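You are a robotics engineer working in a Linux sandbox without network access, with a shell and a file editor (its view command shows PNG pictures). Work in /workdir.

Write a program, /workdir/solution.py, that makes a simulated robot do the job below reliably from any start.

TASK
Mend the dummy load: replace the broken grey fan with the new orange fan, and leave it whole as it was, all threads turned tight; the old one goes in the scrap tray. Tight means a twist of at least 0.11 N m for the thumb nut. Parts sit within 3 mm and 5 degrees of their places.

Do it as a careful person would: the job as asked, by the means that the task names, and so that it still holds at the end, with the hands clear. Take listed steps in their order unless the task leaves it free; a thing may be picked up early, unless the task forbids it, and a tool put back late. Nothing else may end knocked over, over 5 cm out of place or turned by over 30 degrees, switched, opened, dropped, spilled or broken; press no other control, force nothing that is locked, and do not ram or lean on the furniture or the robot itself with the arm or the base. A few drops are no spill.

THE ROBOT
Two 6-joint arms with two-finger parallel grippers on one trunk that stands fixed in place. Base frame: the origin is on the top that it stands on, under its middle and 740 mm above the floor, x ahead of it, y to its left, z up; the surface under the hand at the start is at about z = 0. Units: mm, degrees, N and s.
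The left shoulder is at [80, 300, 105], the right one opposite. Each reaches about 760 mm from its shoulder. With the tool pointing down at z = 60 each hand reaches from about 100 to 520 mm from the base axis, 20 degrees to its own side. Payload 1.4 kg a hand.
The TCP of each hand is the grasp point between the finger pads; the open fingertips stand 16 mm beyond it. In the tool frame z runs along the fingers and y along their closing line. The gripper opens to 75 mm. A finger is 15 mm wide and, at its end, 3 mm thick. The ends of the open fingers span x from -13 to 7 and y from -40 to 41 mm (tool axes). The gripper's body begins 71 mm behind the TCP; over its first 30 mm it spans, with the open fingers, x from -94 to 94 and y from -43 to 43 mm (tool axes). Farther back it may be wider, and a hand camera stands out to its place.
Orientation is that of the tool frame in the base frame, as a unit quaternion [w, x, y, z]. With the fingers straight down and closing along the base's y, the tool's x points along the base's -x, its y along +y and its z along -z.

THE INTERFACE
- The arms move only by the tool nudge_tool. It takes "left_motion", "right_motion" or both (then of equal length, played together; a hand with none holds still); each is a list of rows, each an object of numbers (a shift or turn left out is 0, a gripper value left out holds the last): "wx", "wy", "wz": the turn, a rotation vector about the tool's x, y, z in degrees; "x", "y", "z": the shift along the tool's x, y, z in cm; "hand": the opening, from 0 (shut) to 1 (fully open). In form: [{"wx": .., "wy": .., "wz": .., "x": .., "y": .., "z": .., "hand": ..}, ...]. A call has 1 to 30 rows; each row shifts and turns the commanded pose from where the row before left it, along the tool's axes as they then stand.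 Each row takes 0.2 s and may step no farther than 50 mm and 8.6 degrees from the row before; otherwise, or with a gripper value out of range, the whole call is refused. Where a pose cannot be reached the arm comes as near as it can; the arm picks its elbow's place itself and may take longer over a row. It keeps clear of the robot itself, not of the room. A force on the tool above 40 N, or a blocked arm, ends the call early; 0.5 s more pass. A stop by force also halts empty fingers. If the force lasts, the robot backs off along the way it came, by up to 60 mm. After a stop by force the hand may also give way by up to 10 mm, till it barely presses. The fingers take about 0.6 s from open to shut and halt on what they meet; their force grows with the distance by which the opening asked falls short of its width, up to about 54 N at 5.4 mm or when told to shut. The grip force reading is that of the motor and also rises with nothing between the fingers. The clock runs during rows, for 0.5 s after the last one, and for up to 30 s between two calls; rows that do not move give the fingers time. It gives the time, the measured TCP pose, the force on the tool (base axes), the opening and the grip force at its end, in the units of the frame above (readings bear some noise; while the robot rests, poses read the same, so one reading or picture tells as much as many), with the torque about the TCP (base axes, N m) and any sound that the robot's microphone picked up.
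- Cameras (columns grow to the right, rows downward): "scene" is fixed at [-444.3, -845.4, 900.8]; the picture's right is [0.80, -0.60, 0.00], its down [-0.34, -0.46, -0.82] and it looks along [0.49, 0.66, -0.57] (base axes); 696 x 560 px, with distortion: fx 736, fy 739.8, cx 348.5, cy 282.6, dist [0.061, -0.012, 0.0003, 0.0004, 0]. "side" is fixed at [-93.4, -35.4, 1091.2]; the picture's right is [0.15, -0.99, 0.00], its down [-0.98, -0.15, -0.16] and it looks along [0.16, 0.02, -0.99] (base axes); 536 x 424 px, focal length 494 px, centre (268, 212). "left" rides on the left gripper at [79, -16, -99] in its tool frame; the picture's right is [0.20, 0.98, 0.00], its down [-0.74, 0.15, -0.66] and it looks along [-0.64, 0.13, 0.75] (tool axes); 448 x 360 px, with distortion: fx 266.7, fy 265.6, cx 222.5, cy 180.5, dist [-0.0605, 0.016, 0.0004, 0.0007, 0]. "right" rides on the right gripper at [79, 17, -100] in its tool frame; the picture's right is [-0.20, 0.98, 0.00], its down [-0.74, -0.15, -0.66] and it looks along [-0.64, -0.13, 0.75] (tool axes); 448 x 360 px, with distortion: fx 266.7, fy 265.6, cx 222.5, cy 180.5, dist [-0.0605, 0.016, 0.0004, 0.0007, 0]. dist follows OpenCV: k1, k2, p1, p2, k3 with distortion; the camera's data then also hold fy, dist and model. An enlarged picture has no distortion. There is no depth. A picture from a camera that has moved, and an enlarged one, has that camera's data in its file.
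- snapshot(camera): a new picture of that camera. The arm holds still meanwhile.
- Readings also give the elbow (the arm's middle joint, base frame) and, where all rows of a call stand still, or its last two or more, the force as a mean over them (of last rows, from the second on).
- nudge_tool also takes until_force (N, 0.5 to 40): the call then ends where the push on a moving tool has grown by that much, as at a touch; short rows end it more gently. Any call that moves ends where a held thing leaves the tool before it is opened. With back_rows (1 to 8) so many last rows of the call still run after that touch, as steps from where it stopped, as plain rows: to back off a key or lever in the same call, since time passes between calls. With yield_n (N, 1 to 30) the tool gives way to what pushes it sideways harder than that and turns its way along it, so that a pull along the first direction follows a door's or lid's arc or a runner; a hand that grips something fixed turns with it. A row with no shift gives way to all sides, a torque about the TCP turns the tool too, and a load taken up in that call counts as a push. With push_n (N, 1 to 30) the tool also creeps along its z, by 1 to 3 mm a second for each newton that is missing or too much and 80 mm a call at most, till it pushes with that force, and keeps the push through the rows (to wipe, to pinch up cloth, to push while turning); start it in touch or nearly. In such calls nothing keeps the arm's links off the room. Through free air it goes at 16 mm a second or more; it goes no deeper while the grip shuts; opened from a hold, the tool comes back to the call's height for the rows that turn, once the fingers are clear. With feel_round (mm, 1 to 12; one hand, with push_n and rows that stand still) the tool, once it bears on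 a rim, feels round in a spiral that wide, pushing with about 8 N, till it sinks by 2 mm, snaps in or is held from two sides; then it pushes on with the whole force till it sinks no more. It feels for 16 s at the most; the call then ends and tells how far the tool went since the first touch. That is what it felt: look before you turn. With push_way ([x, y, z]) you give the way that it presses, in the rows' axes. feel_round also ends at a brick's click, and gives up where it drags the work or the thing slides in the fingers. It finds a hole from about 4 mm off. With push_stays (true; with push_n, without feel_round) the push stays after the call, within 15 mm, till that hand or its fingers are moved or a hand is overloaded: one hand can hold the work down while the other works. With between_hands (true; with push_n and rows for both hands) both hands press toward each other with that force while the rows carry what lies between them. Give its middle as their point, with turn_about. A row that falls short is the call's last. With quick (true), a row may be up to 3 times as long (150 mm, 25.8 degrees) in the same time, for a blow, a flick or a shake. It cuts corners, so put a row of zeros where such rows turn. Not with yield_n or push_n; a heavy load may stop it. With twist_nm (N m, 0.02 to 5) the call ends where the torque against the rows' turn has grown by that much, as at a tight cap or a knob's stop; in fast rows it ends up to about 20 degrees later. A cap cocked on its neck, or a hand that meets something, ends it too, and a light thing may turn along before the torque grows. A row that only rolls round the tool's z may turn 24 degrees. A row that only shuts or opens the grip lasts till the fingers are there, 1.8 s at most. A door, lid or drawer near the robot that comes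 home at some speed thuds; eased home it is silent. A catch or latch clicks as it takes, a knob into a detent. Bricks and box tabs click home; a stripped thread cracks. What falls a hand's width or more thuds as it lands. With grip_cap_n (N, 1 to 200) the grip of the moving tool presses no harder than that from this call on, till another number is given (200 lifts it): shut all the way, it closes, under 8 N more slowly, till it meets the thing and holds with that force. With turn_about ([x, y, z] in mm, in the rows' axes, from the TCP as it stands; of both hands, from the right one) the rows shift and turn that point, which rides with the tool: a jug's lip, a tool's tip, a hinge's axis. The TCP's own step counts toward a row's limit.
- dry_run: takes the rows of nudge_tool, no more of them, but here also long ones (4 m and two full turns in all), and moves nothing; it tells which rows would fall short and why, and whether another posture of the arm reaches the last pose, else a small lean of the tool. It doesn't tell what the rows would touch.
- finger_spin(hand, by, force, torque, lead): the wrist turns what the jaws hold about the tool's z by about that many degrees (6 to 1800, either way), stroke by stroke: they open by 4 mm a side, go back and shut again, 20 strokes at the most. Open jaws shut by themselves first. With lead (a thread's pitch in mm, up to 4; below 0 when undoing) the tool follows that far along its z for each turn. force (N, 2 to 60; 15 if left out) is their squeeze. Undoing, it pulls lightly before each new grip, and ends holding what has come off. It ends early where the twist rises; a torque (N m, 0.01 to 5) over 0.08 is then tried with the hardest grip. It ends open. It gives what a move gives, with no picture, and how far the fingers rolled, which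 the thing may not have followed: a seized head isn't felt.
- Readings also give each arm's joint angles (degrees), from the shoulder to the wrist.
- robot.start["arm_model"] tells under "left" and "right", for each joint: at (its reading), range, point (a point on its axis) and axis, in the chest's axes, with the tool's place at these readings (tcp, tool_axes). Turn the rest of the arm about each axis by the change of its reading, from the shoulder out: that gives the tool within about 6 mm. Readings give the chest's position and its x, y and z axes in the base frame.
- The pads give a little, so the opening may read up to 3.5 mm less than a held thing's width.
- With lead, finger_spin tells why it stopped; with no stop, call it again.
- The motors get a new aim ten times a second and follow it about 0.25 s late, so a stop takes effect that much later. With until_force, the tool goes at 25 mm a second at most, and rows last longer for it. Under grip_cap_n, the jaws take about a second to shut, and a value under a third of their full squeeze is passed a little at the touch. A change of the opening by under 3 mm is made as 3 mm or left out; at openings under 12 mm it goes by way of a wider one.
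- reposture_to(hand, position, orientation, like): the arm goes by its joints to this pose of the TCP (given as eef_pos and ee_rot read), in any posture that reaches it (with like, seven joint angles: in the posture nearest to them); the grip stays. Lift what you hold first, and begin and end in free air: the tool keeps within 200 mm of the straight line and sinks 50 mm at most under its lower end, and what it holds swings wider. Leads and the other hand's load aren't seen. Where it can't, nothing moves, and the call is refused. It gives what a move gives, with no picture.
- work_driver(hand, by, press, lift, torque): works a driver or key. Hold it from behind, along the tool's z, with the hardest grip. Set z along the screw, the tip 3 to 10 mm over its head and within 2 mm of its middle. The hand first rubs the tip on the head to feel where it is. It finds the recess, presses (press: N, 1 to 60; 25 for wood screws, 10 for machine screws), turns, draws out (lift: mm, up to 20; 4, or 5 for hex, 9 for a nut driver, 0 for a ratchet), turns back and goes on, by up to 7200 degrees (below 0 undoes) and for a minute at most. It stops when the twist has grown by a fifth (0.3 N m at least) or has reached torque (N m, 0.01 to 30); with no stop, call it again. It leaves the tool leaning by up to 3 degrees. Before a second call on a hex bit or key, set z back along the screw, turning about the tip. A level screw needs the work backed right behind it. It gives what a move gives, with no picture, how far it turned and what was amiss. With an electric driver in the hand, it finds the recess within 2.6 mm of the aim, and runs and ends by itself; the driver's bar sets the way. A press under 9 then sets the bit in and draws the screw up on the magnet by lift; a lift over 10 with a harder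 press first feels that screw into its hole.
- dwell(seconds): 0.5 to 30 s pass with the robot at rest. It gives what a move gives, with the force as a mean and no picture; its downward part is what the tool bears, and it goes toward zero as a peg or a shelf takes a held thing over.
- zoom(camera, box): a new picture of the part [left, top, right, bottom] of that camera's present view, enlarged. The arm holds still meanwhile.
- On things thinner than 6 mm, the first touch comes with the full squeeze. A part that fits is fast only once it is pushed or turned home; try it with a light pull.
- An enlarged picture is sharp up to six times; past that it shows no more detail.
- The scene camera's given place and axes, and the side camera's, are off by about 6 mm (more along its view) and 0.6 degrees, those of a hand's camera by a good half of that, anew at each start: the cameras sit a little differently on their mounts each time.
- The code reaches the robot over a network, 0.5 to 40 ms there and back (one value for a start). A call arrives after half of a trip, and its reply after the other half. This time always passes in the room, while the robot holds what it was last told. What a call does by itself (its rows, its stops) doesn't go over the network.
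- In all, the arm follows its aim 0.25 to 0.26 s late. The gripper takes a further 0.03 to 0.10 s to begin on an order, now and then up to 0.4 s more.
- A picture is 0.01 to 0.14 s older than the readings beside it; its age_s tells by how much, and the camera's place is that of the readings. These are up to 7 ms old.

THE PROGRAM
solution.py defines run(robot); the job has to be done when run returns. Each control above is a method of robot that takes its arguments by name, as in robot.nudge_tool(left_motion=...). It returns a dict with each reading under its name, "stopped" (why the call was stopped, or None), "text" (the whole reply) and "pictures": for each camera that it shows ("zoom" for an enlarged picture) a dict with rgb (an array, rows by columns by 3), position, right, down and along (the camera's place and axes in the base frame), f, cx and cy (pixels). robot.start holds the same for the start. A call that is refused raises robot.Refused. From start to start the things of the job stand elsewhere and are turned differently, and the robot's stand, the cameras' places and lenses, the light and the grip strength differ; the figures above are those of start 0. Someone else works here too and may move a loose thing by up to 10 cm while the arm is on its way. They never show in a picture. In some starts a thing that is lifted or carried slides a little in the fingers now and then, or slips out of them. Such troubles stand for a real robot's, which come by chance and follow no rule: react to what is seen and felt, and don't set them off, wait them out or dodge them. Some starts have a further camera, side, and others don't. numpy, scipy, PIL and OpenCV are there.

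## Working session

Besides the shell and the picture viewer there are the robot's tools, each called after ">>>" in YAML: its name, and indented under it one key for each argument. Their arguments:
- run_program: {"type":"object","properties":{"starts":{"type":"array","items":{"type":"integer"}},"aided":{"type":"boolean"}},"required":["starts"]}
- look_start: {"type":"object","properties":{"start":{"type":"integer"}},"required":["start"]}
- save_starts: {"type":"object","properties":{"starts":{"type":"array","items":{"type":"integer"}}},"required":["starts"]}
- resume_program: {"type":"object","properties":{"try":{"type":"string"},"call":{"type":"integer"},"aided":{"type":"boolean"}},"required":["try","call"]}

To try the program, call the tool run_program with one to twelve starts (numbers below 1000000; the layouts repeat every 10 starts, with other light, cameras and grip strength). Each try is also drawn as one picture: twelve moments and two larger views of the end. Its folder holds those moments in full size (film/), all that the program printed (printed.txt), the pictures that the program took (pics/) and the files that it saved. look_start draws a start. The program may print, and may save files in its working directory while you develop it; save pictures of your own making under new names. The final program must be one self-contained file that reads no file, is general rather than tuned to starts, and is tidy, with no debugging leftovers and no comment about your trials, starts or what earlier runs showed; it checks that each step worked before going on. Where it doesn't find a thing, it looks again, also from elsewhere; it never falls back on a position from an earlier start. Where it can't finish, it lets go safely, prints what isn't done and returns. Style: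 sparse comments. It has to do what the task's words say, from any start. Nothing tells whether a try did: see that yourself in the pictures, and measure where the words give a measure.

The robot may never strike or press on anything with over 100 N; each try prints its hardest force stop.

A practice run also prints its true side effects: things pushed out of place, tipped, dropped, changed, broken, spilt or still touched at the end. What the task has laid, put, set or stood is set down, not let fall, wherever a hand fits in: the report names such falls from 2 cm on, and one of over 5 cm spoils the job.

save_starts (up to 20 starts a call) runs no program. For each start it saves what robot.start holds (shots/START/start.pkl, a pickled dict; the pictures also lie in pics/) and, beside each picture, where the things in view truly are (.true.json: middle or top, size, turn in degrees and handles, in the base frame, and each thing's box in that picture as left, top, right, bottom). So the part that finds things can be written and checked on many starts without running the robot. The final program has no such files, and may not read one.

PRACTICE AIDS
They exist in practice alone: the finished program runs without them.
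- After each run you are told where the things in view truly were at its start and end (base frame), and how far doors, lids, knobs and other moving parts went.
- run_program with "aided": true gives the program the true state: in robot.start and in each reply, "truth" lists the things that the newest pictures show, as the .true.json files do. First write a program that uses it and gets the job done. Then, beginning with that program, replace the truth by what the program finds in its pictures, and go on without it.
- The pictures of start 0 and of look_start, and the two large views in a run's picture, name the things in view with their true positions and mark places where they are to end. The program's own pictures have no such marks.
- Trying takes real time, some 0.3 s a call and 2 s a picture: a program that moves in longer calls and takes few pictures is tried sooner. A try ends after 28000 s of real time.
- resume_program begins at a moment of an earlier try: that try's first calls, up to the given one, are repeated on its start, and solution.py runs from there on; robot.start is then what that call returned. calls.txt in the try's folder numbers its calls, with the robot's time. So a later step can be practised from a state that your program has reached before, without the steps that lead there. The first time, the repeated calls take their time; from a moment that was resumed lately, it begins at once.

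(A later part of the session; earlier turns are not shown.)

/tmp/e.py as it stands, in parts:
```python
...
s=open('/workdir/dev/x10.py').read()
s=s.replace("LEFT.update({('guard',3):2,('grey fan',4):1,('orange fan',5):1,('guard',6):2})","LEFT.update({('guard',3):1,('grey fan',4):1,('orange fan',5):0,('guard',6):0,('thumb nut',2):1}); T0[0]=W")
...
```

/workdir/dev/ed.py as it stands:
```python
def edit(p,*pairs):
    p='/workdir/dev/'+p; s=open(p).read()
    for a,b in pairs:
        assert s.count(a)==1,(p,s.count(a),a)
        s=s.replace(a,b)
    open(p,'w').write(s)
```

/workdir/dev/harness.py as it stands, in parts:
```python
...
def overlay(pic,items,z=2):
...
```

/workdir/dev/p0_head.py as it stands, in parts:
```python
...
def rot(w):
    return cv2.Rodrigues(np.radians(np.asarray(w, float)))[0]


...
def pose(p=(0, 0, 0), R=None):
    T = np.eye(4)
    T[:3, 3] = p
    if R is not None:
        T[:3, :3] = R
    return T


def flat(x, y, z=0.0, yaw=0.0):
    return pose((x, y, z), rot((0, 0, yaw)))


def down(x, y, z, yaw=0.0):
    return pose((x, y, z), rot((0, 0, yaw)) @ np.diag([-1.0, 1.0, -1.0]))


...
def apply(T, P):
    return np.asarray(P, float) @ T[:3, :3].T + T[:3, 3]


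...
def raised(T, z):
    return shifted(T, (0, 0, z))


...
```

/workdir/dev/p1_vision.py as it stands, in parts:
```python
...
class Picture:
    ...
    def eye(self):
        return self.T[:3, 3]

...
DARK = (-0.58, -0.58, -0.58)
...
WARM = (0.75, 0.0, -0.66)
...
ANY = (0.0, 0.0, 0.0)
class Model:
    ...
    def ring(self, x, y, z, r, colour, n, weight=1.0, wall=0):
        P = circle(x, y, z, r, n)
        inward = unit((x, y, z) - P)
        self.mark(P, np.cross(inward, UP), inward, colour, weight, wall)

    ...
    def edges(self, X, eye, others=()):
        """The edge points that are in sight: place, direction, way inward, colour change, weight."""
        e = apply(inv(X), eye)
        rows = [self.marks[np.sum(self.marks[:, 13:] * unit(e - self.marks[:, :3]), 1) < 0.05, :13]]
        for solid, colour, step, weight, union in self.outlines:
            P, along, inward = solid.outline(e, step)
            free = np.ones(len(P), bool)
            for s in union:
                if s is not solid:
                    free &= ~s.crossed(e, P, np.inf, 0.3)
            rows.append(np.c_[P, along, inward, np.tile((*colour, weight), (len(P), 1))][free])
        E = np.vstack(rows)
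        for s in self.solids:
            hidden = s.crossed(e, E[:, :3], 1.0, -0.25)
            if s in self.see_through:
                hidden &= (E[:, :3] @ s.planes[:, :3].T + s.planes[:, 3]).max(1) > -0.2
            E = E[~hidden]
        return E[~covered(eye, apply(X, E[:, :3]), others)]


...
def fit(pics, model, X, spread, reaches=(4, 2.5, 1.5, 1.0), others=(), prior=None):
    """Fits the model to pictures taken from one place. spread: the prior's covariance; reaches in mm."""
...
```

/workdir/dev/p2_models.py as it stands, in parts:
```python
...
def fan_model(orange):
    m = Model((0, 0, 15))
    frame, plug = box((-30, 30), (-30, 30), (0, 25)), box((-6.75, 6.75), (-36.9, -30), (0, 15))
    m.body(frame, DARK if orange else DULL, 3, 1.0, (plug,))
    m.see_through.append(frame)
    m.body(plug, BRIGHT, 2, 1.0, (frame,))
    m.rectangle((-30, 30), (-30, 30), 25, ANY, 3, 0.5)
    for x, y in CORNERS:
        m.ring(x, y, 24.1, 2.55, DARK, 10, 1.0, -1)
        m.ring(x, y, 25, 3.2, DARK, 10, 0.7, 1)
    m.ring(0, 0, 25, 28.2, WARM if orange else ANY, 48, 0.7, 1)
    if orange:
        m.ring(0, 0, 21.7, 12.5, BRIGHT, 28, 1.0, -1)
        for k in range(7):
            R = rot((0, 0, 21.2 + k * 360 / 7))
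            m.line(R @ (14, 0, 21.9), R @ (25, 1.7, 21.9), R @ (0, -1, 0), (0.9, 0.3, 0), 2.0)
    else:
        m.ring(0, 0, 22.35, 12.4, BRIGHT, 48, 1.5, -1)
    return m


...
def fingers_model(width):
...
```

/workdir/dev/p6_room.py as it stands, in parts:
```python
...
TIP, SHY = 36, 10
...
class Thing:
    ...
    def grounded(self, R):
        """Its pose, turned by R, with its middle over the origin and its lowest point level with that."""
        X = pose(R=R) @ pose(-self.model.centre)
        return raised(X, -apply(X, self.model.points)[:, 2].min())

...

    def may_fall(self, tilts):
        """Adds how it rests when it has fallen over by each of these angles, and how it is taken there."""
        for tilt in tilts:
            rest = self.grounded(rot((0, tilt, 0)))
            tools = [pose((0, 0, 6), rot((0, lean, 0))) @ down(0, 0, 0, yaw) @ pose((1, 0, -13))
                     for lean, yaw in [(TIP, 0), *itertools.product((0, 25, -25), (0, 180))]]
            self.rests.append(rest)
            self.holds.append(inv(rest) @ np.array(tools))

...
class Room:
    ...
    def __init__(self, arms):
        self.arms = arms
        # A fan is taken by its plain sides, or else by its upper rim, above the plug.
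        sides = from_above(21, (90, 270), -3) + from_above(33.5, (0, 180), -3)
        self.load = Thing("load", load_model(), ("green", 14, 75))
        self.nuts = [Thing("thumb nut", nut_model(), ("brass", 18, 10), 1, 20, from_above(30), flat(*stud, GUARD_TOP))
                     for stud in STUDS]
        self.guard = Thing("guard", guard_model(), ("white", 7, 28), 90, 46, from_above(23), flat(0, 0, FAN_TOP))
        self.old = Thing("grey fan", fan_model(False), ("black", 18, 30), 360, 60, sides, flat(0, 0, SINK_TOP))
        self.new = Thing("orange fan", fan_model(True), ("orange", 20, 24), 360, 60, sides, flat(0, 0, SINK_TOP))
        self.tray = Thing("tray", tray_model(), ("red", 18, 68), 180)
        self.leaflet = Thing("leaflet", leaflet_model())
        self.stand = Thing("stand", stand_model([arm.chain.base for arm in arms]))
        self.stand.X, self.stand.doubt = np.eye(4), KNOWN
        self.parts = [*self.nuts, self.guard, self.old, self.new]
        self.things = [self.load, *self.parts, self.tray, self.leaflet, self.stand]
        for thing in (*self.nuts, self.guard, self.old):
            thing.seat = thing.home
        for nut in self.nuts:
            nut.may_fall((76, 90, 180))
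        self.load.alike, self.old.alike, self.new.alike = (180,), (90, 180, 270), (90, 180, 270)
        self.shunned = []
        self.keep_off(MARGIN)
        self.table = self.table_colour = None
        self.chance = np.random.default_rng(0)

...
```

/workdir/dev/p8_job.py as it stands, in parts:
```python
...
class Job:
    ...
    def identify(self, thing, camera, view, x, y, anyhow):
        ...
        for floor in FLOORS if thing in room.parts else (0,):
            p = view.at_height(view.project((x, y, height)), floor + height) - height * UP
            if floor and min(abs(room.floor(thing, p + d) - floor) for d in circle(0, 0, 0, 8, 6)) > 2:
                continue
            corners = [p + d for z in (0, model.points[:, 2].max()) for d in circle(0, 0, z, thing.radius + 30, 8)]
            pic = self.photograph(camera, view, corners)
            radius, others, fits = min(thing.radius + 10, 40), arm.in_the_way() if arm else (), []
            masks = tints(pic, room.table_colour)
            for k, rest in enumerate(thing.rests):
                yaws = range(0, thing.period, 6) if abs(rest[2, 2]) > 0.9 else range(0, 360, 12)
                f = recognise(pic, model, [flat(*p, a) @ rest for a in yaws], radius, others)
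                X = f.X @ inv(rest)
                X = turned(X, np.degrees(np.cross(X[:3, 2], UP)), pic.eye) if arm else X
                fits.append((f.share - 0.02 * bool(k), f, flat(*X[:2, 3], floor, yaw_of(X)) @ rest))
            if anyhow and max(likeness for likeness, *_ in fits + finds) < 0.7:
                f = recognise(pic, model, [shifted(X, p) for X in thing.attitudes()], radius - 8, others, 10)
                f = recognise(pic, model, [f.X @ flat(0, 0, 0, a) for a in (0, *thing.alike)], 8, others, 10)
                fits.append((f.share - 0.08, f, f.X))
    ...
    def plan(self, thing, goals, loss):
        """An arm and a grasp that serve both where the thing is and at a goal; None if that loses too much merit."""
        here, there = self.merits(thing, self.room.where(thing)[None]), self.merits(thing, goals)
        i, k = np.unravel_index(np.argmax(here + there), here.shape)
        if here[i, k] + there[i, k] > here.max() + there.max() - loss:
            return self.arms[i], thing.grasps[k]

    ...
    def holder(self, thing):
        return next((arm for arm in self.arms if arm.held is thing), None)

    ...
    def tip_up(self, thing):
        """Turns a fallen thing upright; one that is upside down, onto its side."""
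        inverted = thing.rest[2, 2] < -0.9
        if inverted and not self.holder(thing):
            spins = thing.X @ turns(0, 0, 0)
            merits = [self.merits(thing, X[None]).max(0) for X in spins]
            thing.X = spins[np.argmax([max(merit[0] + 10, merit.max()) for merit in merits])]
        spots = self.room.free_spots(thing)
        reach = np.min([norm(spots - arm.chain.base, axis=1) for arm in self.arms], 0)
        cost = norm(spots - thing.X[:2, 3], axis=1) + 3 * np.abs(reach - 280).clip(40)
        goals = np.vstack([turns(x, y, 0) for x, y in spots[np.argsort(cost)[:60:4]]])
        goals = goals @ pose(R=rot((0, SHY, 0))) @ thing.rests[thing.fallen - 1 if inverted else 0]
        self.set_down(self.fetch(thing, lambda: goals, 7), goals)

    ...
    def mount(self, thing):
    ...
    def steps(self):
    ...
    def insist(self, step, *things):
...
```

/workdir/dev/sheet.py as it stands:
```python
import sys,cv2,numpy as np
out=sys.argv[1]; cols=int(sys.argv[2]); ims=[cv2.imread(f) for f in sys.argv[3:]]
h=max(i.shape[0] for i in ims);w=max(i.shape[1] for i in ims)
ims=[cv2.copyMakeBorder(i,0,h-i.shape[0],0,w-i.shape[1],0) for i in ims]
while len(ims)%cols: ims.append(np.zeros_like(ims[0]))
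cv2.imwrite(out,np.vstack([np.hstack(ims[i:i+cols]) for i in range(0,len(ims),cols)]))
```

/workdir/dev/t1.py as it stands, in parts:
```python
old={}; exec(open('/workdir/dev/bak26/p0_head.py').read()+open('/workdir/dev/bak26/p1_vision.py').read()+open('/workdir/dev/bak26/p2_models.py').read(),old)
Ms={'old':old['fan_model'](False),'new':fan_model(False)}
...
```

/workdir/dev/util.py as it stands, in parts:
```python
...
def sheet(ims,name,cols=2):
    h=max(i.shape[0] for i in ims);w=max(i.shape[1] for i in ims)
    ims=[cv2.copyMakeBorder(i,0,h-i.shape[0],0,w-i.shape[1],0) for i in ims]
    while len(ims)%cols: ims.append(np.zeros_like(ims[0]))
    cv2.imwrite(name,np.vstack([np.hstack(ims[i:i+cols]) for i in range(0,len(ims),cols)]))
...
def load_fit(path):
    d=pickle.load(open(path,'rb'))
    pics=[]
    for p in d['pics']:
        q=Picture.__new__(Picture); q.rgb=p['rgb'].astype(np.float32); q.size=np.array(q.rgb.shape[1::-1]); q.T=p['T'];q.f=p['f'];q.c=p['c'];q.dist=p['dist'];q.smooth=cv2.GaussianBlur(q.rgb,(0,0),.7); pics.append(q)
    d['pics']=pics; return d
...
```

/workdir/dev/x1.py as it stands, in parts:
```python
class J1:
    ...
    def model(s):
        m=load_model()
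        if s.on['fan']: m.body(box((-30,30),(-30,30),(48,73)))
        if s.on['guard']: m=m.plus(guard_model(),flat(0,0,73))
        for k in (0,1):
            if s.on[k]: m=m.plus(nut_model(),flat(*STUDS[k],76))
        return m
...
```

```bash
cd /workdir; grep -n "DROP\|found\|TROUBLE" runs/036_start17/printed.txt | cut -c1-200 | tail -12; ls runs/036_start17/pics | grep png | tail -48 | tr '\n' ' '; cat dev/x10.py
```

```text
3:#136 DROP thumb nut at [260. 362. 112.] #136 TROUBLE Lost('the thumb nut is not where it was')
4:#140 found k0 [283. 335.  18.] tilt 0 truth [([283.0, 332.0, 12.0], 0), ([239.0, 122.0, 12.0], 0)] [2 #140 t=251]    #155 nudge_tool {} w=59.7 thud
6:#156 DROP guard at [260. 401. 118.] #156 TROUBLE Lost('the guard is not where it was')
7:#160 found k0 [282. 361.  23.] tilt 33 truth [([281.0, 358.0, 23.0], 33)] [3 #179 t=303]    #193 nudge_tool {} w=73.7 thud
9:#194 DROP grey fan at [383. 429. 110.] #194 TROUBLE Lost('the grey fan is not where it was')
10:#200 found k0 [366. 338.  26.] tilt 26 truth [([362.0, 335.0, 25.0], 26)] [4 #221 t=365] 
11:#234 DROP orange fan at [324. 256. 107.] #234 TROUBLE Lost('the orange fan is not where it was')
12:#251 found k0 [235. 192.  22.] tilt 16 truth [([234.0, 196.0, 21.0], 164)] #283 TROUBLE Trouble('the orange fan cannot be made out in the fingers')
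13:#304 TROUBLE Trouble('the orange fan cannot be made out in the fingers')
14:#328 TROUBLE Lost('the orange fan is not where it was')
16:#344 DROP guard at [316. 288. 120.] #344 TROUBLE Lost('the guard is not where it was')
285_side.png 286_zoom.png 287_zoom.png 288_zoom.png 289_zoom.png 292_zoom.png 294_zoom.png 296_zoom.png 300_zoom.png 303_zoom.png 306_zoom.png 310_zoom.png 311_zoom.png 313_zoom.png 316_zoom.png 318_zoom.png 319_zoom.png 322_zoom.png 323_zoom.png 327_zoom.png 328_zoom.png 330_zoom.png 334_zoom.png 337_zoom.png 340_zoom.png 341_zoom.png 344_zoom.png 345_zoom.png 349_zoom.png 350_zoom.png 352_zoom.png 356_zoom.png 358_zoom.png 359_zoom.png 362_zoom.png 363_zoom.png 364_zoom.png 368_zoom.png 369_zoom.png 372_zoom.png 373_zoom.png 375_zoom.png 377_zoom.png 381_zoom.png 384_zoom.png 387_left.png 388_scene.png 389_side.png # full job with deliberate drops, to practise the recovery
RNG=[None]; LEFT={}
_nudge=Arm.nudge
def nudge(self,rows,**o):
    if self.held and len(rows)>=5 and sys._getframe(3).f_code.co_name=='travel' and LEFT.get((self.held.name,STEP[0])):
        LEFT[self.held.name,STEP[0]]-=1
        k=int(np.clip(len(rows)*RNG[0].uniform(*SPAN),1,len(rows)-2))
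        rows=rows[:k+3]; rows[k]['hand']=min(1,(self.held.width+14)/75)
        _nudge(self,rows,**o); self.aim=None; t=self.release(); self.note(self.robot.dwell(seconds=1))
        print(f'\n#{PROXY.n} DROP {t.name} at {t.X[:3,3].round()}',end=' '); raise Lost(t)
    return _nudge(self,rows,**o)
Arm.nudge=nudge
_seek=Job.seek
def seek(s,thing,pics=None):
    _seek(s,thing,pics)
    if pics is None:
        key={'thumb nut':'thumb nut','guard':'white fan guard','grey fan':'broken grey fan','orange fan':'new orange fan'}.get(thing.name)
        print(f'#{PROXY.n} found k{thing.fallen} {apply(thing.X,thing.model.centre).round()} tilt {tilt_of(thing.X):.0f} truth',[(t['centre'],t['tilt']) for t in PROXY.truth if t['name']==key and 'centre' in t],end=' ')
Job.seek=seek
STEP=[0]
_cp=checkpoint
def checkpoint(job,name):
    STEP[0]=int(name)+1; _cp(job,name)
_id=Job.identify
def identify(s,*a):
    if time.time()-T0[0]>1100: raise RuntimeError('too slow')
    return _id(s,*a)
Job.identify=identify; T0=[0]
_mount=Job.mount; LATE={'orange fan':1,'guard':1}
_holding=Job.holding
def holding(s,arm,place,height):
    if sys._getframe(1).f_code.co_name=='mount' and LATE.get(arm.held.name):
        LATE[arm.held.name]=0; LEFT[arm.held.name,STEP[0]]=1; SPAN[:]=.6,.95
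    return _holding(s,arm,place,height)
Job.holding=holding; SPAN=[.05,.6]
def run(robot):
    W=time.time(); robot=begin(robot); j=Job(robot)
    RNG[0]=np.random.default_rng(int(robot.start['left_wrist_force'][0]*10+robot.start['left_eef_pos'][0]*10+1000))
    LEFT.update({('guard',3):1,('grey fan',4):1,('orange fan',5):0,('guard',6):0,('thumb nut',2):1}); T0[0]=W
    steps=Job.steps; n=len(steps(j))
    insist=Job.insist
    def short(s,step,*things):
        if STEP[0]>=7 and step.__name__=='put_on': return
        return insist(s,step,*things)
    Job.insist=short
    j.do(); print(f'wall {time.time()-W:.0f} cpu {time.process_time():.0f}')
```

```bash
cd /workdir/runs/036_start17/pics; python3 /workdir/dev/sheet.py /workdir/v/u17.png 4 292_zoom.png 296_zoom.png 303_zoom.png 310_zoom.png 318_zoom.png 322_zoom.png 330_zoom.png 364_zoom.png; ls /workdir/runs/036_start17/fits | grep jpg | sed -n '/^025[0-9]/,/^033/p' | tr '\n' ' '
```

```text
0253_052_measure.jpg 0255_053_measure.jpg 0257_054_measure.jpg 0261_055_measure.jpg 0264_056_measure.jpg 0267_057_in_hand.jpg 0270_058_in_hand.jpg 0271_059_measure.jpg 0273_060_measure.jpg 0276_061_measure.jpg 0278_062_in_hand.jpg 0279_063_measure.jpg 0282_064_in_hand.jpg 0283_065_in_hand.jpg 0287_066_in_hand.jpg 0288_067_measure.jpg 0290_068_measure.jpg 0294_069_measure.jpg 0297_070_measure.jpg 0299_071_in_hand.jpg 0300_072_measure.jpg 0303_073_in_hand.jpg 0304_074_in_hand.jpg 0308_075_in_hand.jpg 0309_076_measure.jpg 0311_077_measure.jpg 0315_078_measure.jpg 0317_079_in_hand.jpg 0318_080_measure.jpg 0321_081_in_hand.jpg 0322_082_in_hand.jpg 0323_083_measure.jpg 0327_084_measure.jpg 0328_085_look_on_load.jpg 0330_086_measure.jpg 
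```

View /workdir/v/u17.png

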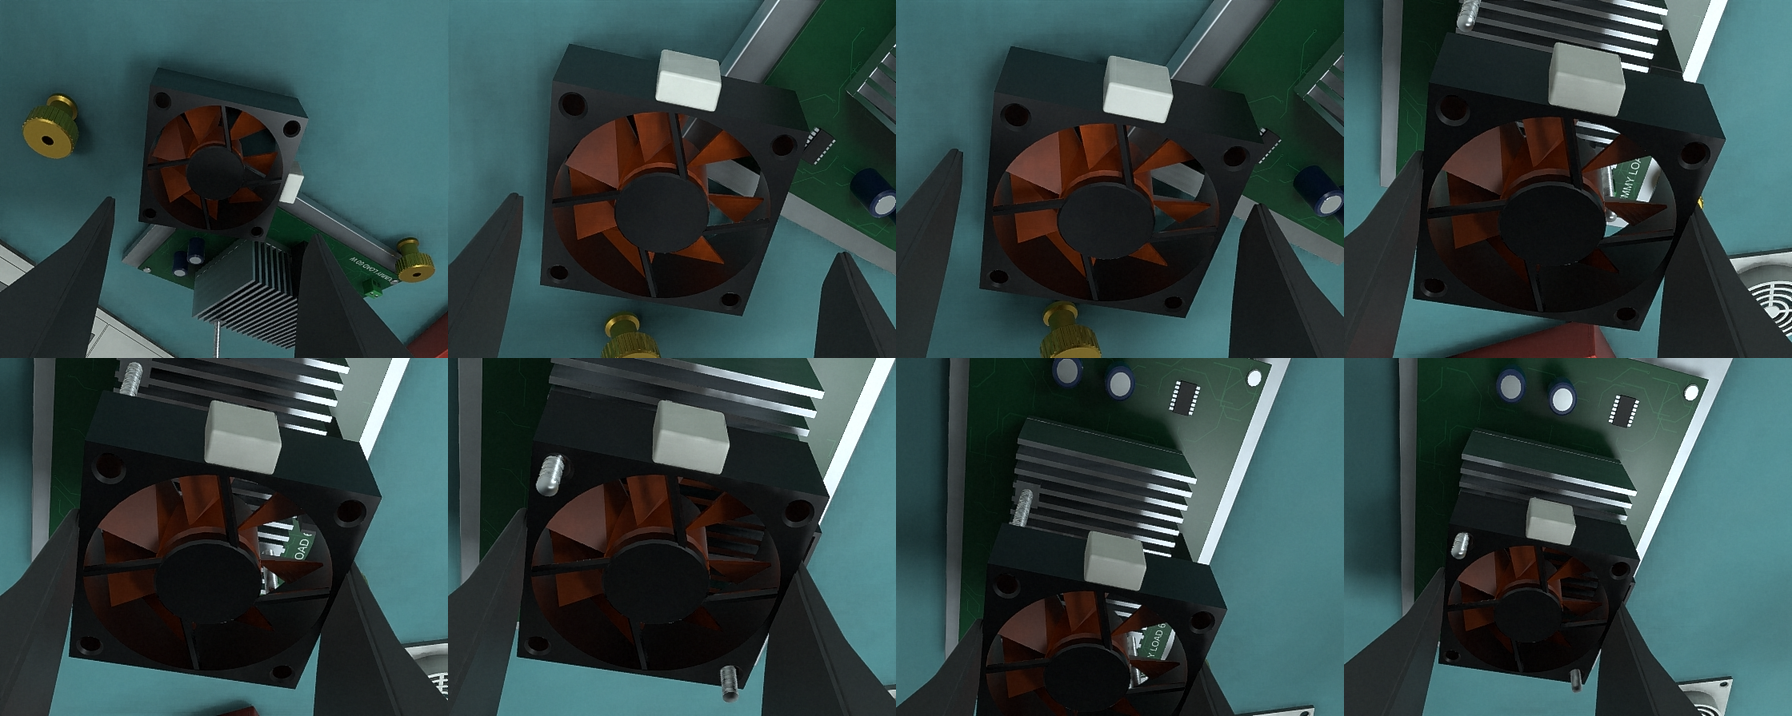

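```bash
cd /workdir/dev; cat x11.py plan_tip.py; cat util.py | head -40; python3 - <<'E'
from ed import edit
edit('p1_vision.py',
('''                hidden &= (E[:, :3] @ s.planes[:, :3].T + s.planes[:, 3]).max(1) > -0.2
''','''                hidden &= ((E[:, :3] @ s.planes[:, :3].T + s.planes[:, 3]).max(1) > -0.2) | (e[2] < E[:, 2] + 10)
'''))
edit('p2_models.py',
('''        m.ring(x, y, 25, 3.2, DARK, 10, 0.7, 1)
    m.ring(0, 0, 25, 28.2, WARM if orange else ANY, 48, 0.7, 1)
''','''        m.ring(x, y, 25, 3.2, DARK, 10, 0.7, 1)
        m.ring(x, y, 0, 3.2, DARK, 10, 0.7, 1)
    for z in (0, 25):
        m.ring(0, 0, z, 28.2, WARM if orange else ANY, 48, 0.7, 1)
    m.ring(0, 0, 0, 12.5, (-0.9, -0.3, 0) if orange else ANY, 36, 1.5, -1)
'''))
E
```

```text
# resume after a drop
CASES={}
for run_,call,cp,attr,p in (('026_start18',175,3,'old',(166,164,49)),('026_start6',229,3,'old',(249,237,73)),('026_start10',222,3,'old',(250,252,84)),('026_start3',293,5,'guard',(343,325,101)),('026_start1',213,3,'old',(218,345,44))):
    t=[float(l.split()[1]) for l in open(f'/workdir/runs/{run_}/calls.txt') if l.split()[0]==str(call)][0]
    CASES[t]=(run_,call,cp,attr,p)
_seek=Job.seek
def seek(s,thing,pics=None):
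    _seek(s,thing,pics)
    key={'thumb nut':'thumb nut','guard':'white fan guard','grey fan':'broken grey fan','orange fan':'new orange fan'}.get(thing.name)
    print(f'#{PROXY.n} found k{thing.fallen} {apply(thing.X,thing.model.centre).round()} tilt {tilt_of(thing.X):.0f} truth',[(t['centre'],t['tilt']) for t in PROXY.truth if t['name']==key and 'centre' in t],end=' ')
Job.seek=seek
_id=Job.identify
def identify(s,*a):
    if time.time()-T0[0]>500: raise RuntimeError('too slow')
    return _id(s,*a)
Job.identify=identify; T0=[0]
def run(robot):
    W=T0[0]=time.time(); robot=begin(robot)
    run_,call,cp,attr,p=CASES[min(CASES,key=lambda t:abs(t-robot.start['time_s']))]
    j=restore(f'/workdir/runs/{run_}/cp_{cp}.pkl'); PROXY.n=call
    for a in j.arms: a.note(robot.start); a.aim=None; a.calibrated=a.calibrated
    j.room.old.model=fan_model(False)
    thing=getattr(j.room,attr); thing.seat=None; thing.X=flat(*p)
    name,step,what=j.steps()[cp+1]; first=[1]
    def go(w):
        if first: first.pop(); raise Lost(thing)
        step(w)
    try: j.insist(go,what); print('OK',brief())
    except Exception as e: print('GAVE UP',repr(e),brief())
    for arm in j.arms: j.insist(j.withdraw,arm)
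    print(f'wall {time.time()-W:.0f} cpu {time.process_time():.0f}')
exec(open('/workdir/dev/plan.py').read().split("if __name__")[0])
import traceback
_lg=Job.let_go
def let_go(s,arm):
    t=_lg(s,arm)
    if t.X[2,3]<30:
        k=t.fallen; F=t.X@inv(t.rest); LOG.append(f'[k{k} tilt{tilt_of(F):.0f} z{F[2,3]:.1f} lean{180-tilt_of(arm.tool):.0f}]'); t.X=flat(*F[:2,3],0,yaw_of(F))@t.rest
    return t
Job.let_go=let_go
for seed in [int(a) for a in sys.argv[1:] if a.isdigit()]:
  for n in range(10):
    rng=np.random.default_rng(seed*100+n); j=setup(n); r=j.room; j.choose_main()
    for name,f,thing in j.steps()[1:-2]: f(thing)
    nut=r.nuts[0]; X0=nut.X; k=rng.integers(1,4)
    for _ in range(200):
        nut.X=flat(*(X0[:2,3]+rng.uniform(-70,70,2)),0,rng.uniform(0,360))@nut.rests[k]; P=apply(nut.X,nut.lattice)
        if r.distance(P,[nut],wary=False).min()>1 and within(r.table,P).all(): break
    LOG.clear(); t=time.time(); LOG.append(f'k{k} at {nut.X[:2,3].round()} gap {r.distance(P,[nut],wary=False).min():.0f}')
    try: j.mount(nut)
    except Trouble as e:
        LOG.append(f'FAIL {e}')
        if VERB: traceback.print_exc()
    print(seed,n,f'{time.time()-t:.0f}s',' '.join(LOG))
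import pickle, glob, json, time, sys
np.set_printoptions(precision=2,suppress=True,linewidth=200)
def overlay(pic,items,z=2):
    im=cv2.resize(np.clip(pic.rgb,0,255).astype(np.uint8)[:,:,::-1],None,fx=z,fy=z,interpolation=cv2.INTER_CUBIC).copy()
    for it in items:
        model,X=it[:2]; others=it[2] if len(it)>2 else ()
        E,uv,n=in_picture(pic,model.edges(X,pic.eye,others),X)
        if not len(E): continue
        off,clear=find_edges(pic,E,uv,n,2)
        for p,o,c in zip(uv,off,clear):
            q=((p+.5)*z-.5)*16
            cv2.circle(im,(int(q[0]),int(q[1])),18,(0,255,255) if (abs(o)<1 and c>.3) else (255,0,255),-1,cv2.LINE_AA,4)
    return im
def sheet(ims,name,cols=2):
    h=max(i.shape[0] for i in ims);w=max(i.shape[1] for i in ims)
    ims=[cv2.copyMakeBorder(i,0,h-i.shape[0],0,w-i.shape[1],0) for i in ims]
    while len(ims)%cols: ims.append(np.zeros_like(ims[0]))
    cv2.imwrite(name,np.vstack([np.hstack(ims[i:i+cols]) for i in range(0,len(ims),cols)]))
def true_pose(o,name,k=0):
    t=[t for t in o['truth'] if t['name']==name and 'centre' in t][k]
    X=flat(*t['centre'][:2],t['foot_top_z'][0],t['yaw'])
    return X@flat(0,3.5) if name in('new orange fan','broken grey fan') else X
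def rpose(o,h):
    q=o[h+'_ee_rot']; return pose(o[h+'_eef_pos'],Rotation.from_quat([q[1],q[2],q[3],q[0]]).as_matrix())
def calib(s,h):
    p=Picture(s['pictures'][h]); p.T=inv(rpose(s,h))@p.T; M=fingers_model(75)
    f=max((fit([p],M,X,[3]*3+[.3]*3,(4,3,2,1),prior=np.eye(4)) for X in sweep(p,M,[np.eye(4)],10)),key=lambda f:f.share)
    return inv(f.X)@p.T

def start_of(n):
    s=pickle.load(open(f'/workdir/shots/{n}/start.pkl','rb'))
    s['truth']=list({(t['name'],str(t.get('centre'))):t for f in glob.glob(f'/workdir/shots/{n}/pics/*.true.json') for t in json.load(open(f))['things']}.values())
    return s
def load_fit(path):
    d=pickle.load(open(path,'rb'))
    pics=[]
    for p in d['pics']:
        q=Picture.__new__(Picture); q.rgb=p['rgb'].astype(np.float32); q.size=np.array(q.rgb.shape[1::-1]); q.T=p['T'];q.f=p['f'];q.c=p['c'];q.dist=p['dist'];q.smooth=cv2.GaussianBlur(q.rgb,(0,0),.7); pics.append(q)
    d['pics']=pics; return d
def pic_of(p):
```

```bash
cd /workdir/dev; python3 - <<'E'
from ed import edit
edit('p6_room.py',
('''    def may_fall(self, tilts):
        """Adds how it rests when it has fallen over by each of these angles, and how it is taken there."""
        for tilt in tilts:
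            rest = self.grounded(rot((0, tilt, 0)))
            tools = [pose((0, 0, 6), rot((0, lean, 0))) @ down(0, 0, 0, yaw) @ pose((1, 0, -13))
''','''    def may_fall(self, tilts, spin=0):
        """Adds how it rests when, spun like that, it has fallen over by each angle, and how it is taken there."""
        self.rests = [flat(0, 0, 0, spin)]
        for tilt in tilts:
            rest = self.grounded(rot((0, tilt, 0)) @ rot((0, 0, spin)))
            pads = (0, 0, max(apply(rest, self.model.centre)[2] - 12, 6))
            tools = [pose(pads, rot((0, lean, 0))) @ down(0, 0, 0, yaw) @ pose((1, 0, -13))
'''),
('''            nut.may_fall((76, 90, 180))
''','''            nut.may_fall((76, 90, 180))
        self.new.may_fall((90, 180), -90)
'''))
edit('p8_job.py',
('''        if inverted and not self.holder(thing):
''','''        if inverted and thing in self.room.nuts and not self.holder(thing):
'''),
('''        goals = goals @ pose(R=rot((0, SHY, 0))) @ thing.rests[thing.fallen - 1 if inverted else 0]
''','''        X = pose(R=rot((0, SHY, 0))) @ thing.rests[thing.fallen - 1 if inverted else 0]
        goals = goals @ raised(X, -apply(X, thing.model.points)[:, 2].min())
'''),
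('''            for k, rest in enumerate(thing.rests):
''','''            for k, rest in enumerate(thing.rests if arm or thing in room.nuts else thing.rests[:1]):
'''))
s=open('plan_tip.py').read()
s=s.replace("exec(open('/workdir/dev/plan.py').read().split(\"if __name__\")[0])\n",open('planlib.py').read())
s=s.replace("    if t.X[2,3]<30:","    if t.X[2,3]<40:")
s=s.replace("for name,f,thing in j.steps()[1:-2]: f(thing)","FAN='fan' in sys.argv\n    for name,f,thing in j.steps()[1:-4 if FAN else -2]: f(thing)")
s=s.replace("nut=r.nuts[0]; X0=nut.X; k=rng.integers(1,4)","nut=r.new if FAN else r.nuts[0]; X0=r.load.X if FAN else nut.X; k=2 if FAN else rng.integers(1,4)")
s=s.replace("rng.uniform(-70,70,2)","rng.uniform(-70,70,2)*(2 if FAN else 1)").replace("try: j.mount(nut)","try: j.insist(j.put_on,nut) if FAN else j.insist(j.mount,nut)")
open('plan_tip.py','w').write(s)
E
cd /workdir; cat > /tmp/t.py <<'E'
M=fan_model(True); ims=[]
for f in sorted(glob.glob('runs/036_start17/fits/02[5-7]*.pkl'))[:9]:
    d=load_fit(f); pic=d['pics'][0]
    if 'measure' in f and int(f.split('/')[-1][:4])>270: continue
    best={}
    for flip in (0,1):
        for a in (0,90,180,270):
            X=d['X']@flat(0,0,0,a)@(pose((0,0,25),rot((0,180,0))) if flip else np.eye(4))
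            g=fit([pic],M,X,[2,2,2,3,3,3],(3,2,1.5,1),[(fingers_model(75),d['tool'])]); best[flip,a]=g
    k=max(best,key=lambda k:best[k].share); print(f.split('/')[-1],'was %.2f'%d['share'],{k:round(v.share,2) for k,v in best.items()})
    ims.append(overlay(pic,[(M,best[k].X)],1.4))
sheet(ims[:6],'v/up.png',3)
E
dev/mk /tmp/t.py | sed 's/np.float64//g'; (timeout 400 dev/mk dev/plan_tip.py fan 1 2 > /tmp/plan_a.txt 2>&1 & timeout 400 dev/mk dev/plan_tip.py 1 2 > /tmp/plan_b.txt 2>&1; wait); cut -c1-330 /tmp/plan_a.txt; grep -c . /tmp/plan_b.txt; grep FAIL /tmp/plan_b.txt | cut -c1-250
```

```text
0253_052_measure.pkl was 0.53 {(0, 0): (0.53), (0, 90): (0.54), (0, 180): (0.61), (0, 270): (0.55), (1, 0): (0.58), (1, 90): (0.57), (1, 180): (0.62), (1, 270): (0.65)}
0255_053_measure.pkl was 0.65 {(0, 0): (0.65), (0, 90): (0.66), (0, 180): (0.62), (0, 270): (0.69), (1, 0): (0.69), (1, 90): (0.81), (1, 180): (0.69), (1, 270): (0.72)}
0257_054_measure.pkl was 0.63 {(0, 0): (0.63), (0, 90): (0.65), (0, 180): (0.6), (0, 270): (0.67), (1, 0): (0.67), (1, 90): (0.78), (1, 180): (0.68), (1, 270): (0.7)}
0261_055_measure.pkl was 0.65 {(0, 0): (0.65), (0, 90): (0.64), (0, 180): (0.59), (0, 270): (0.66), (1, 0): (0.7), (1, 90): (0.77), (1, 180): (0.64), (1, 270): (0.68)}
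0264_056_measure.pkl was 0.62 {(0, 0): (0.62), (0, 90): (0.63), (0, 180): (0.61), (0, 270): (0.66), (1, 0): (0.69), (1, 90): (0.77), (1, 180): (0.67), (1, 270): (0.67)}
0267_057_in_hand.pkl was 0.62 {(0, 0): (0.62), (0, 90): (0.62), (0, 180): (0.61), (0, 270): (0.65), (1, 0): (0.66), (1, 90): (0.73), (1, 180): (0.67), (1, 270): (0.63)}
0270_058_in_hand.pkl was 0.57 {(0, 0): (0.57), (0, 90): (0.57), (0, 180): (0.56), (0, 270): (0.59), (1, 0): (0.61), (1, 90): (0.66), (1, 180): (0.59), (1, 270): (0.59)}
Traceback (most recent call last):
  File "/tmp/run_11280.py", line 2290, in <module>
    for name,f,thing in j.steps()[1:-4 if FAN else -2]: f(thing)
                                                        ~^^^^^^^
  File "/tmp/run_11280.py", line 2060, in take_off
    self.park(nut)
    ~~~~~~~~~^^^^^
  File "/tmp/run_11280.py", line 1839, in park
    self.set_down(self.bring(thing, lambda: goals), goals)
    ~~~~~~~~~~~~~^^^^^^^^^^^^^^^^^^^^^^^^^^^^^^^^^^^^^^^^^
  File "/tmp/run_11280.py", line 1783, in set_down
    self.let_go(arm)
    ~~~~~~~~~~~^^^^^
  File "/tmp/run_11280.py", line 2283, in let_go
    k=t.fallen; F=t.X@inv(t.rest); LOG.append(f'[k{k} tilt{tilt_of(F):.0f} z{F[2,3]:.1f} lean{180-tilt_of(arm.tool):.0f}]'); t.X=flat(*F[:2,3],0,yaw_of(F))@t.rest
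                                                           ^^^^^^^
NameError: name 'tilt_of' is not defined. Did you mean: 'start_of'?
17
```

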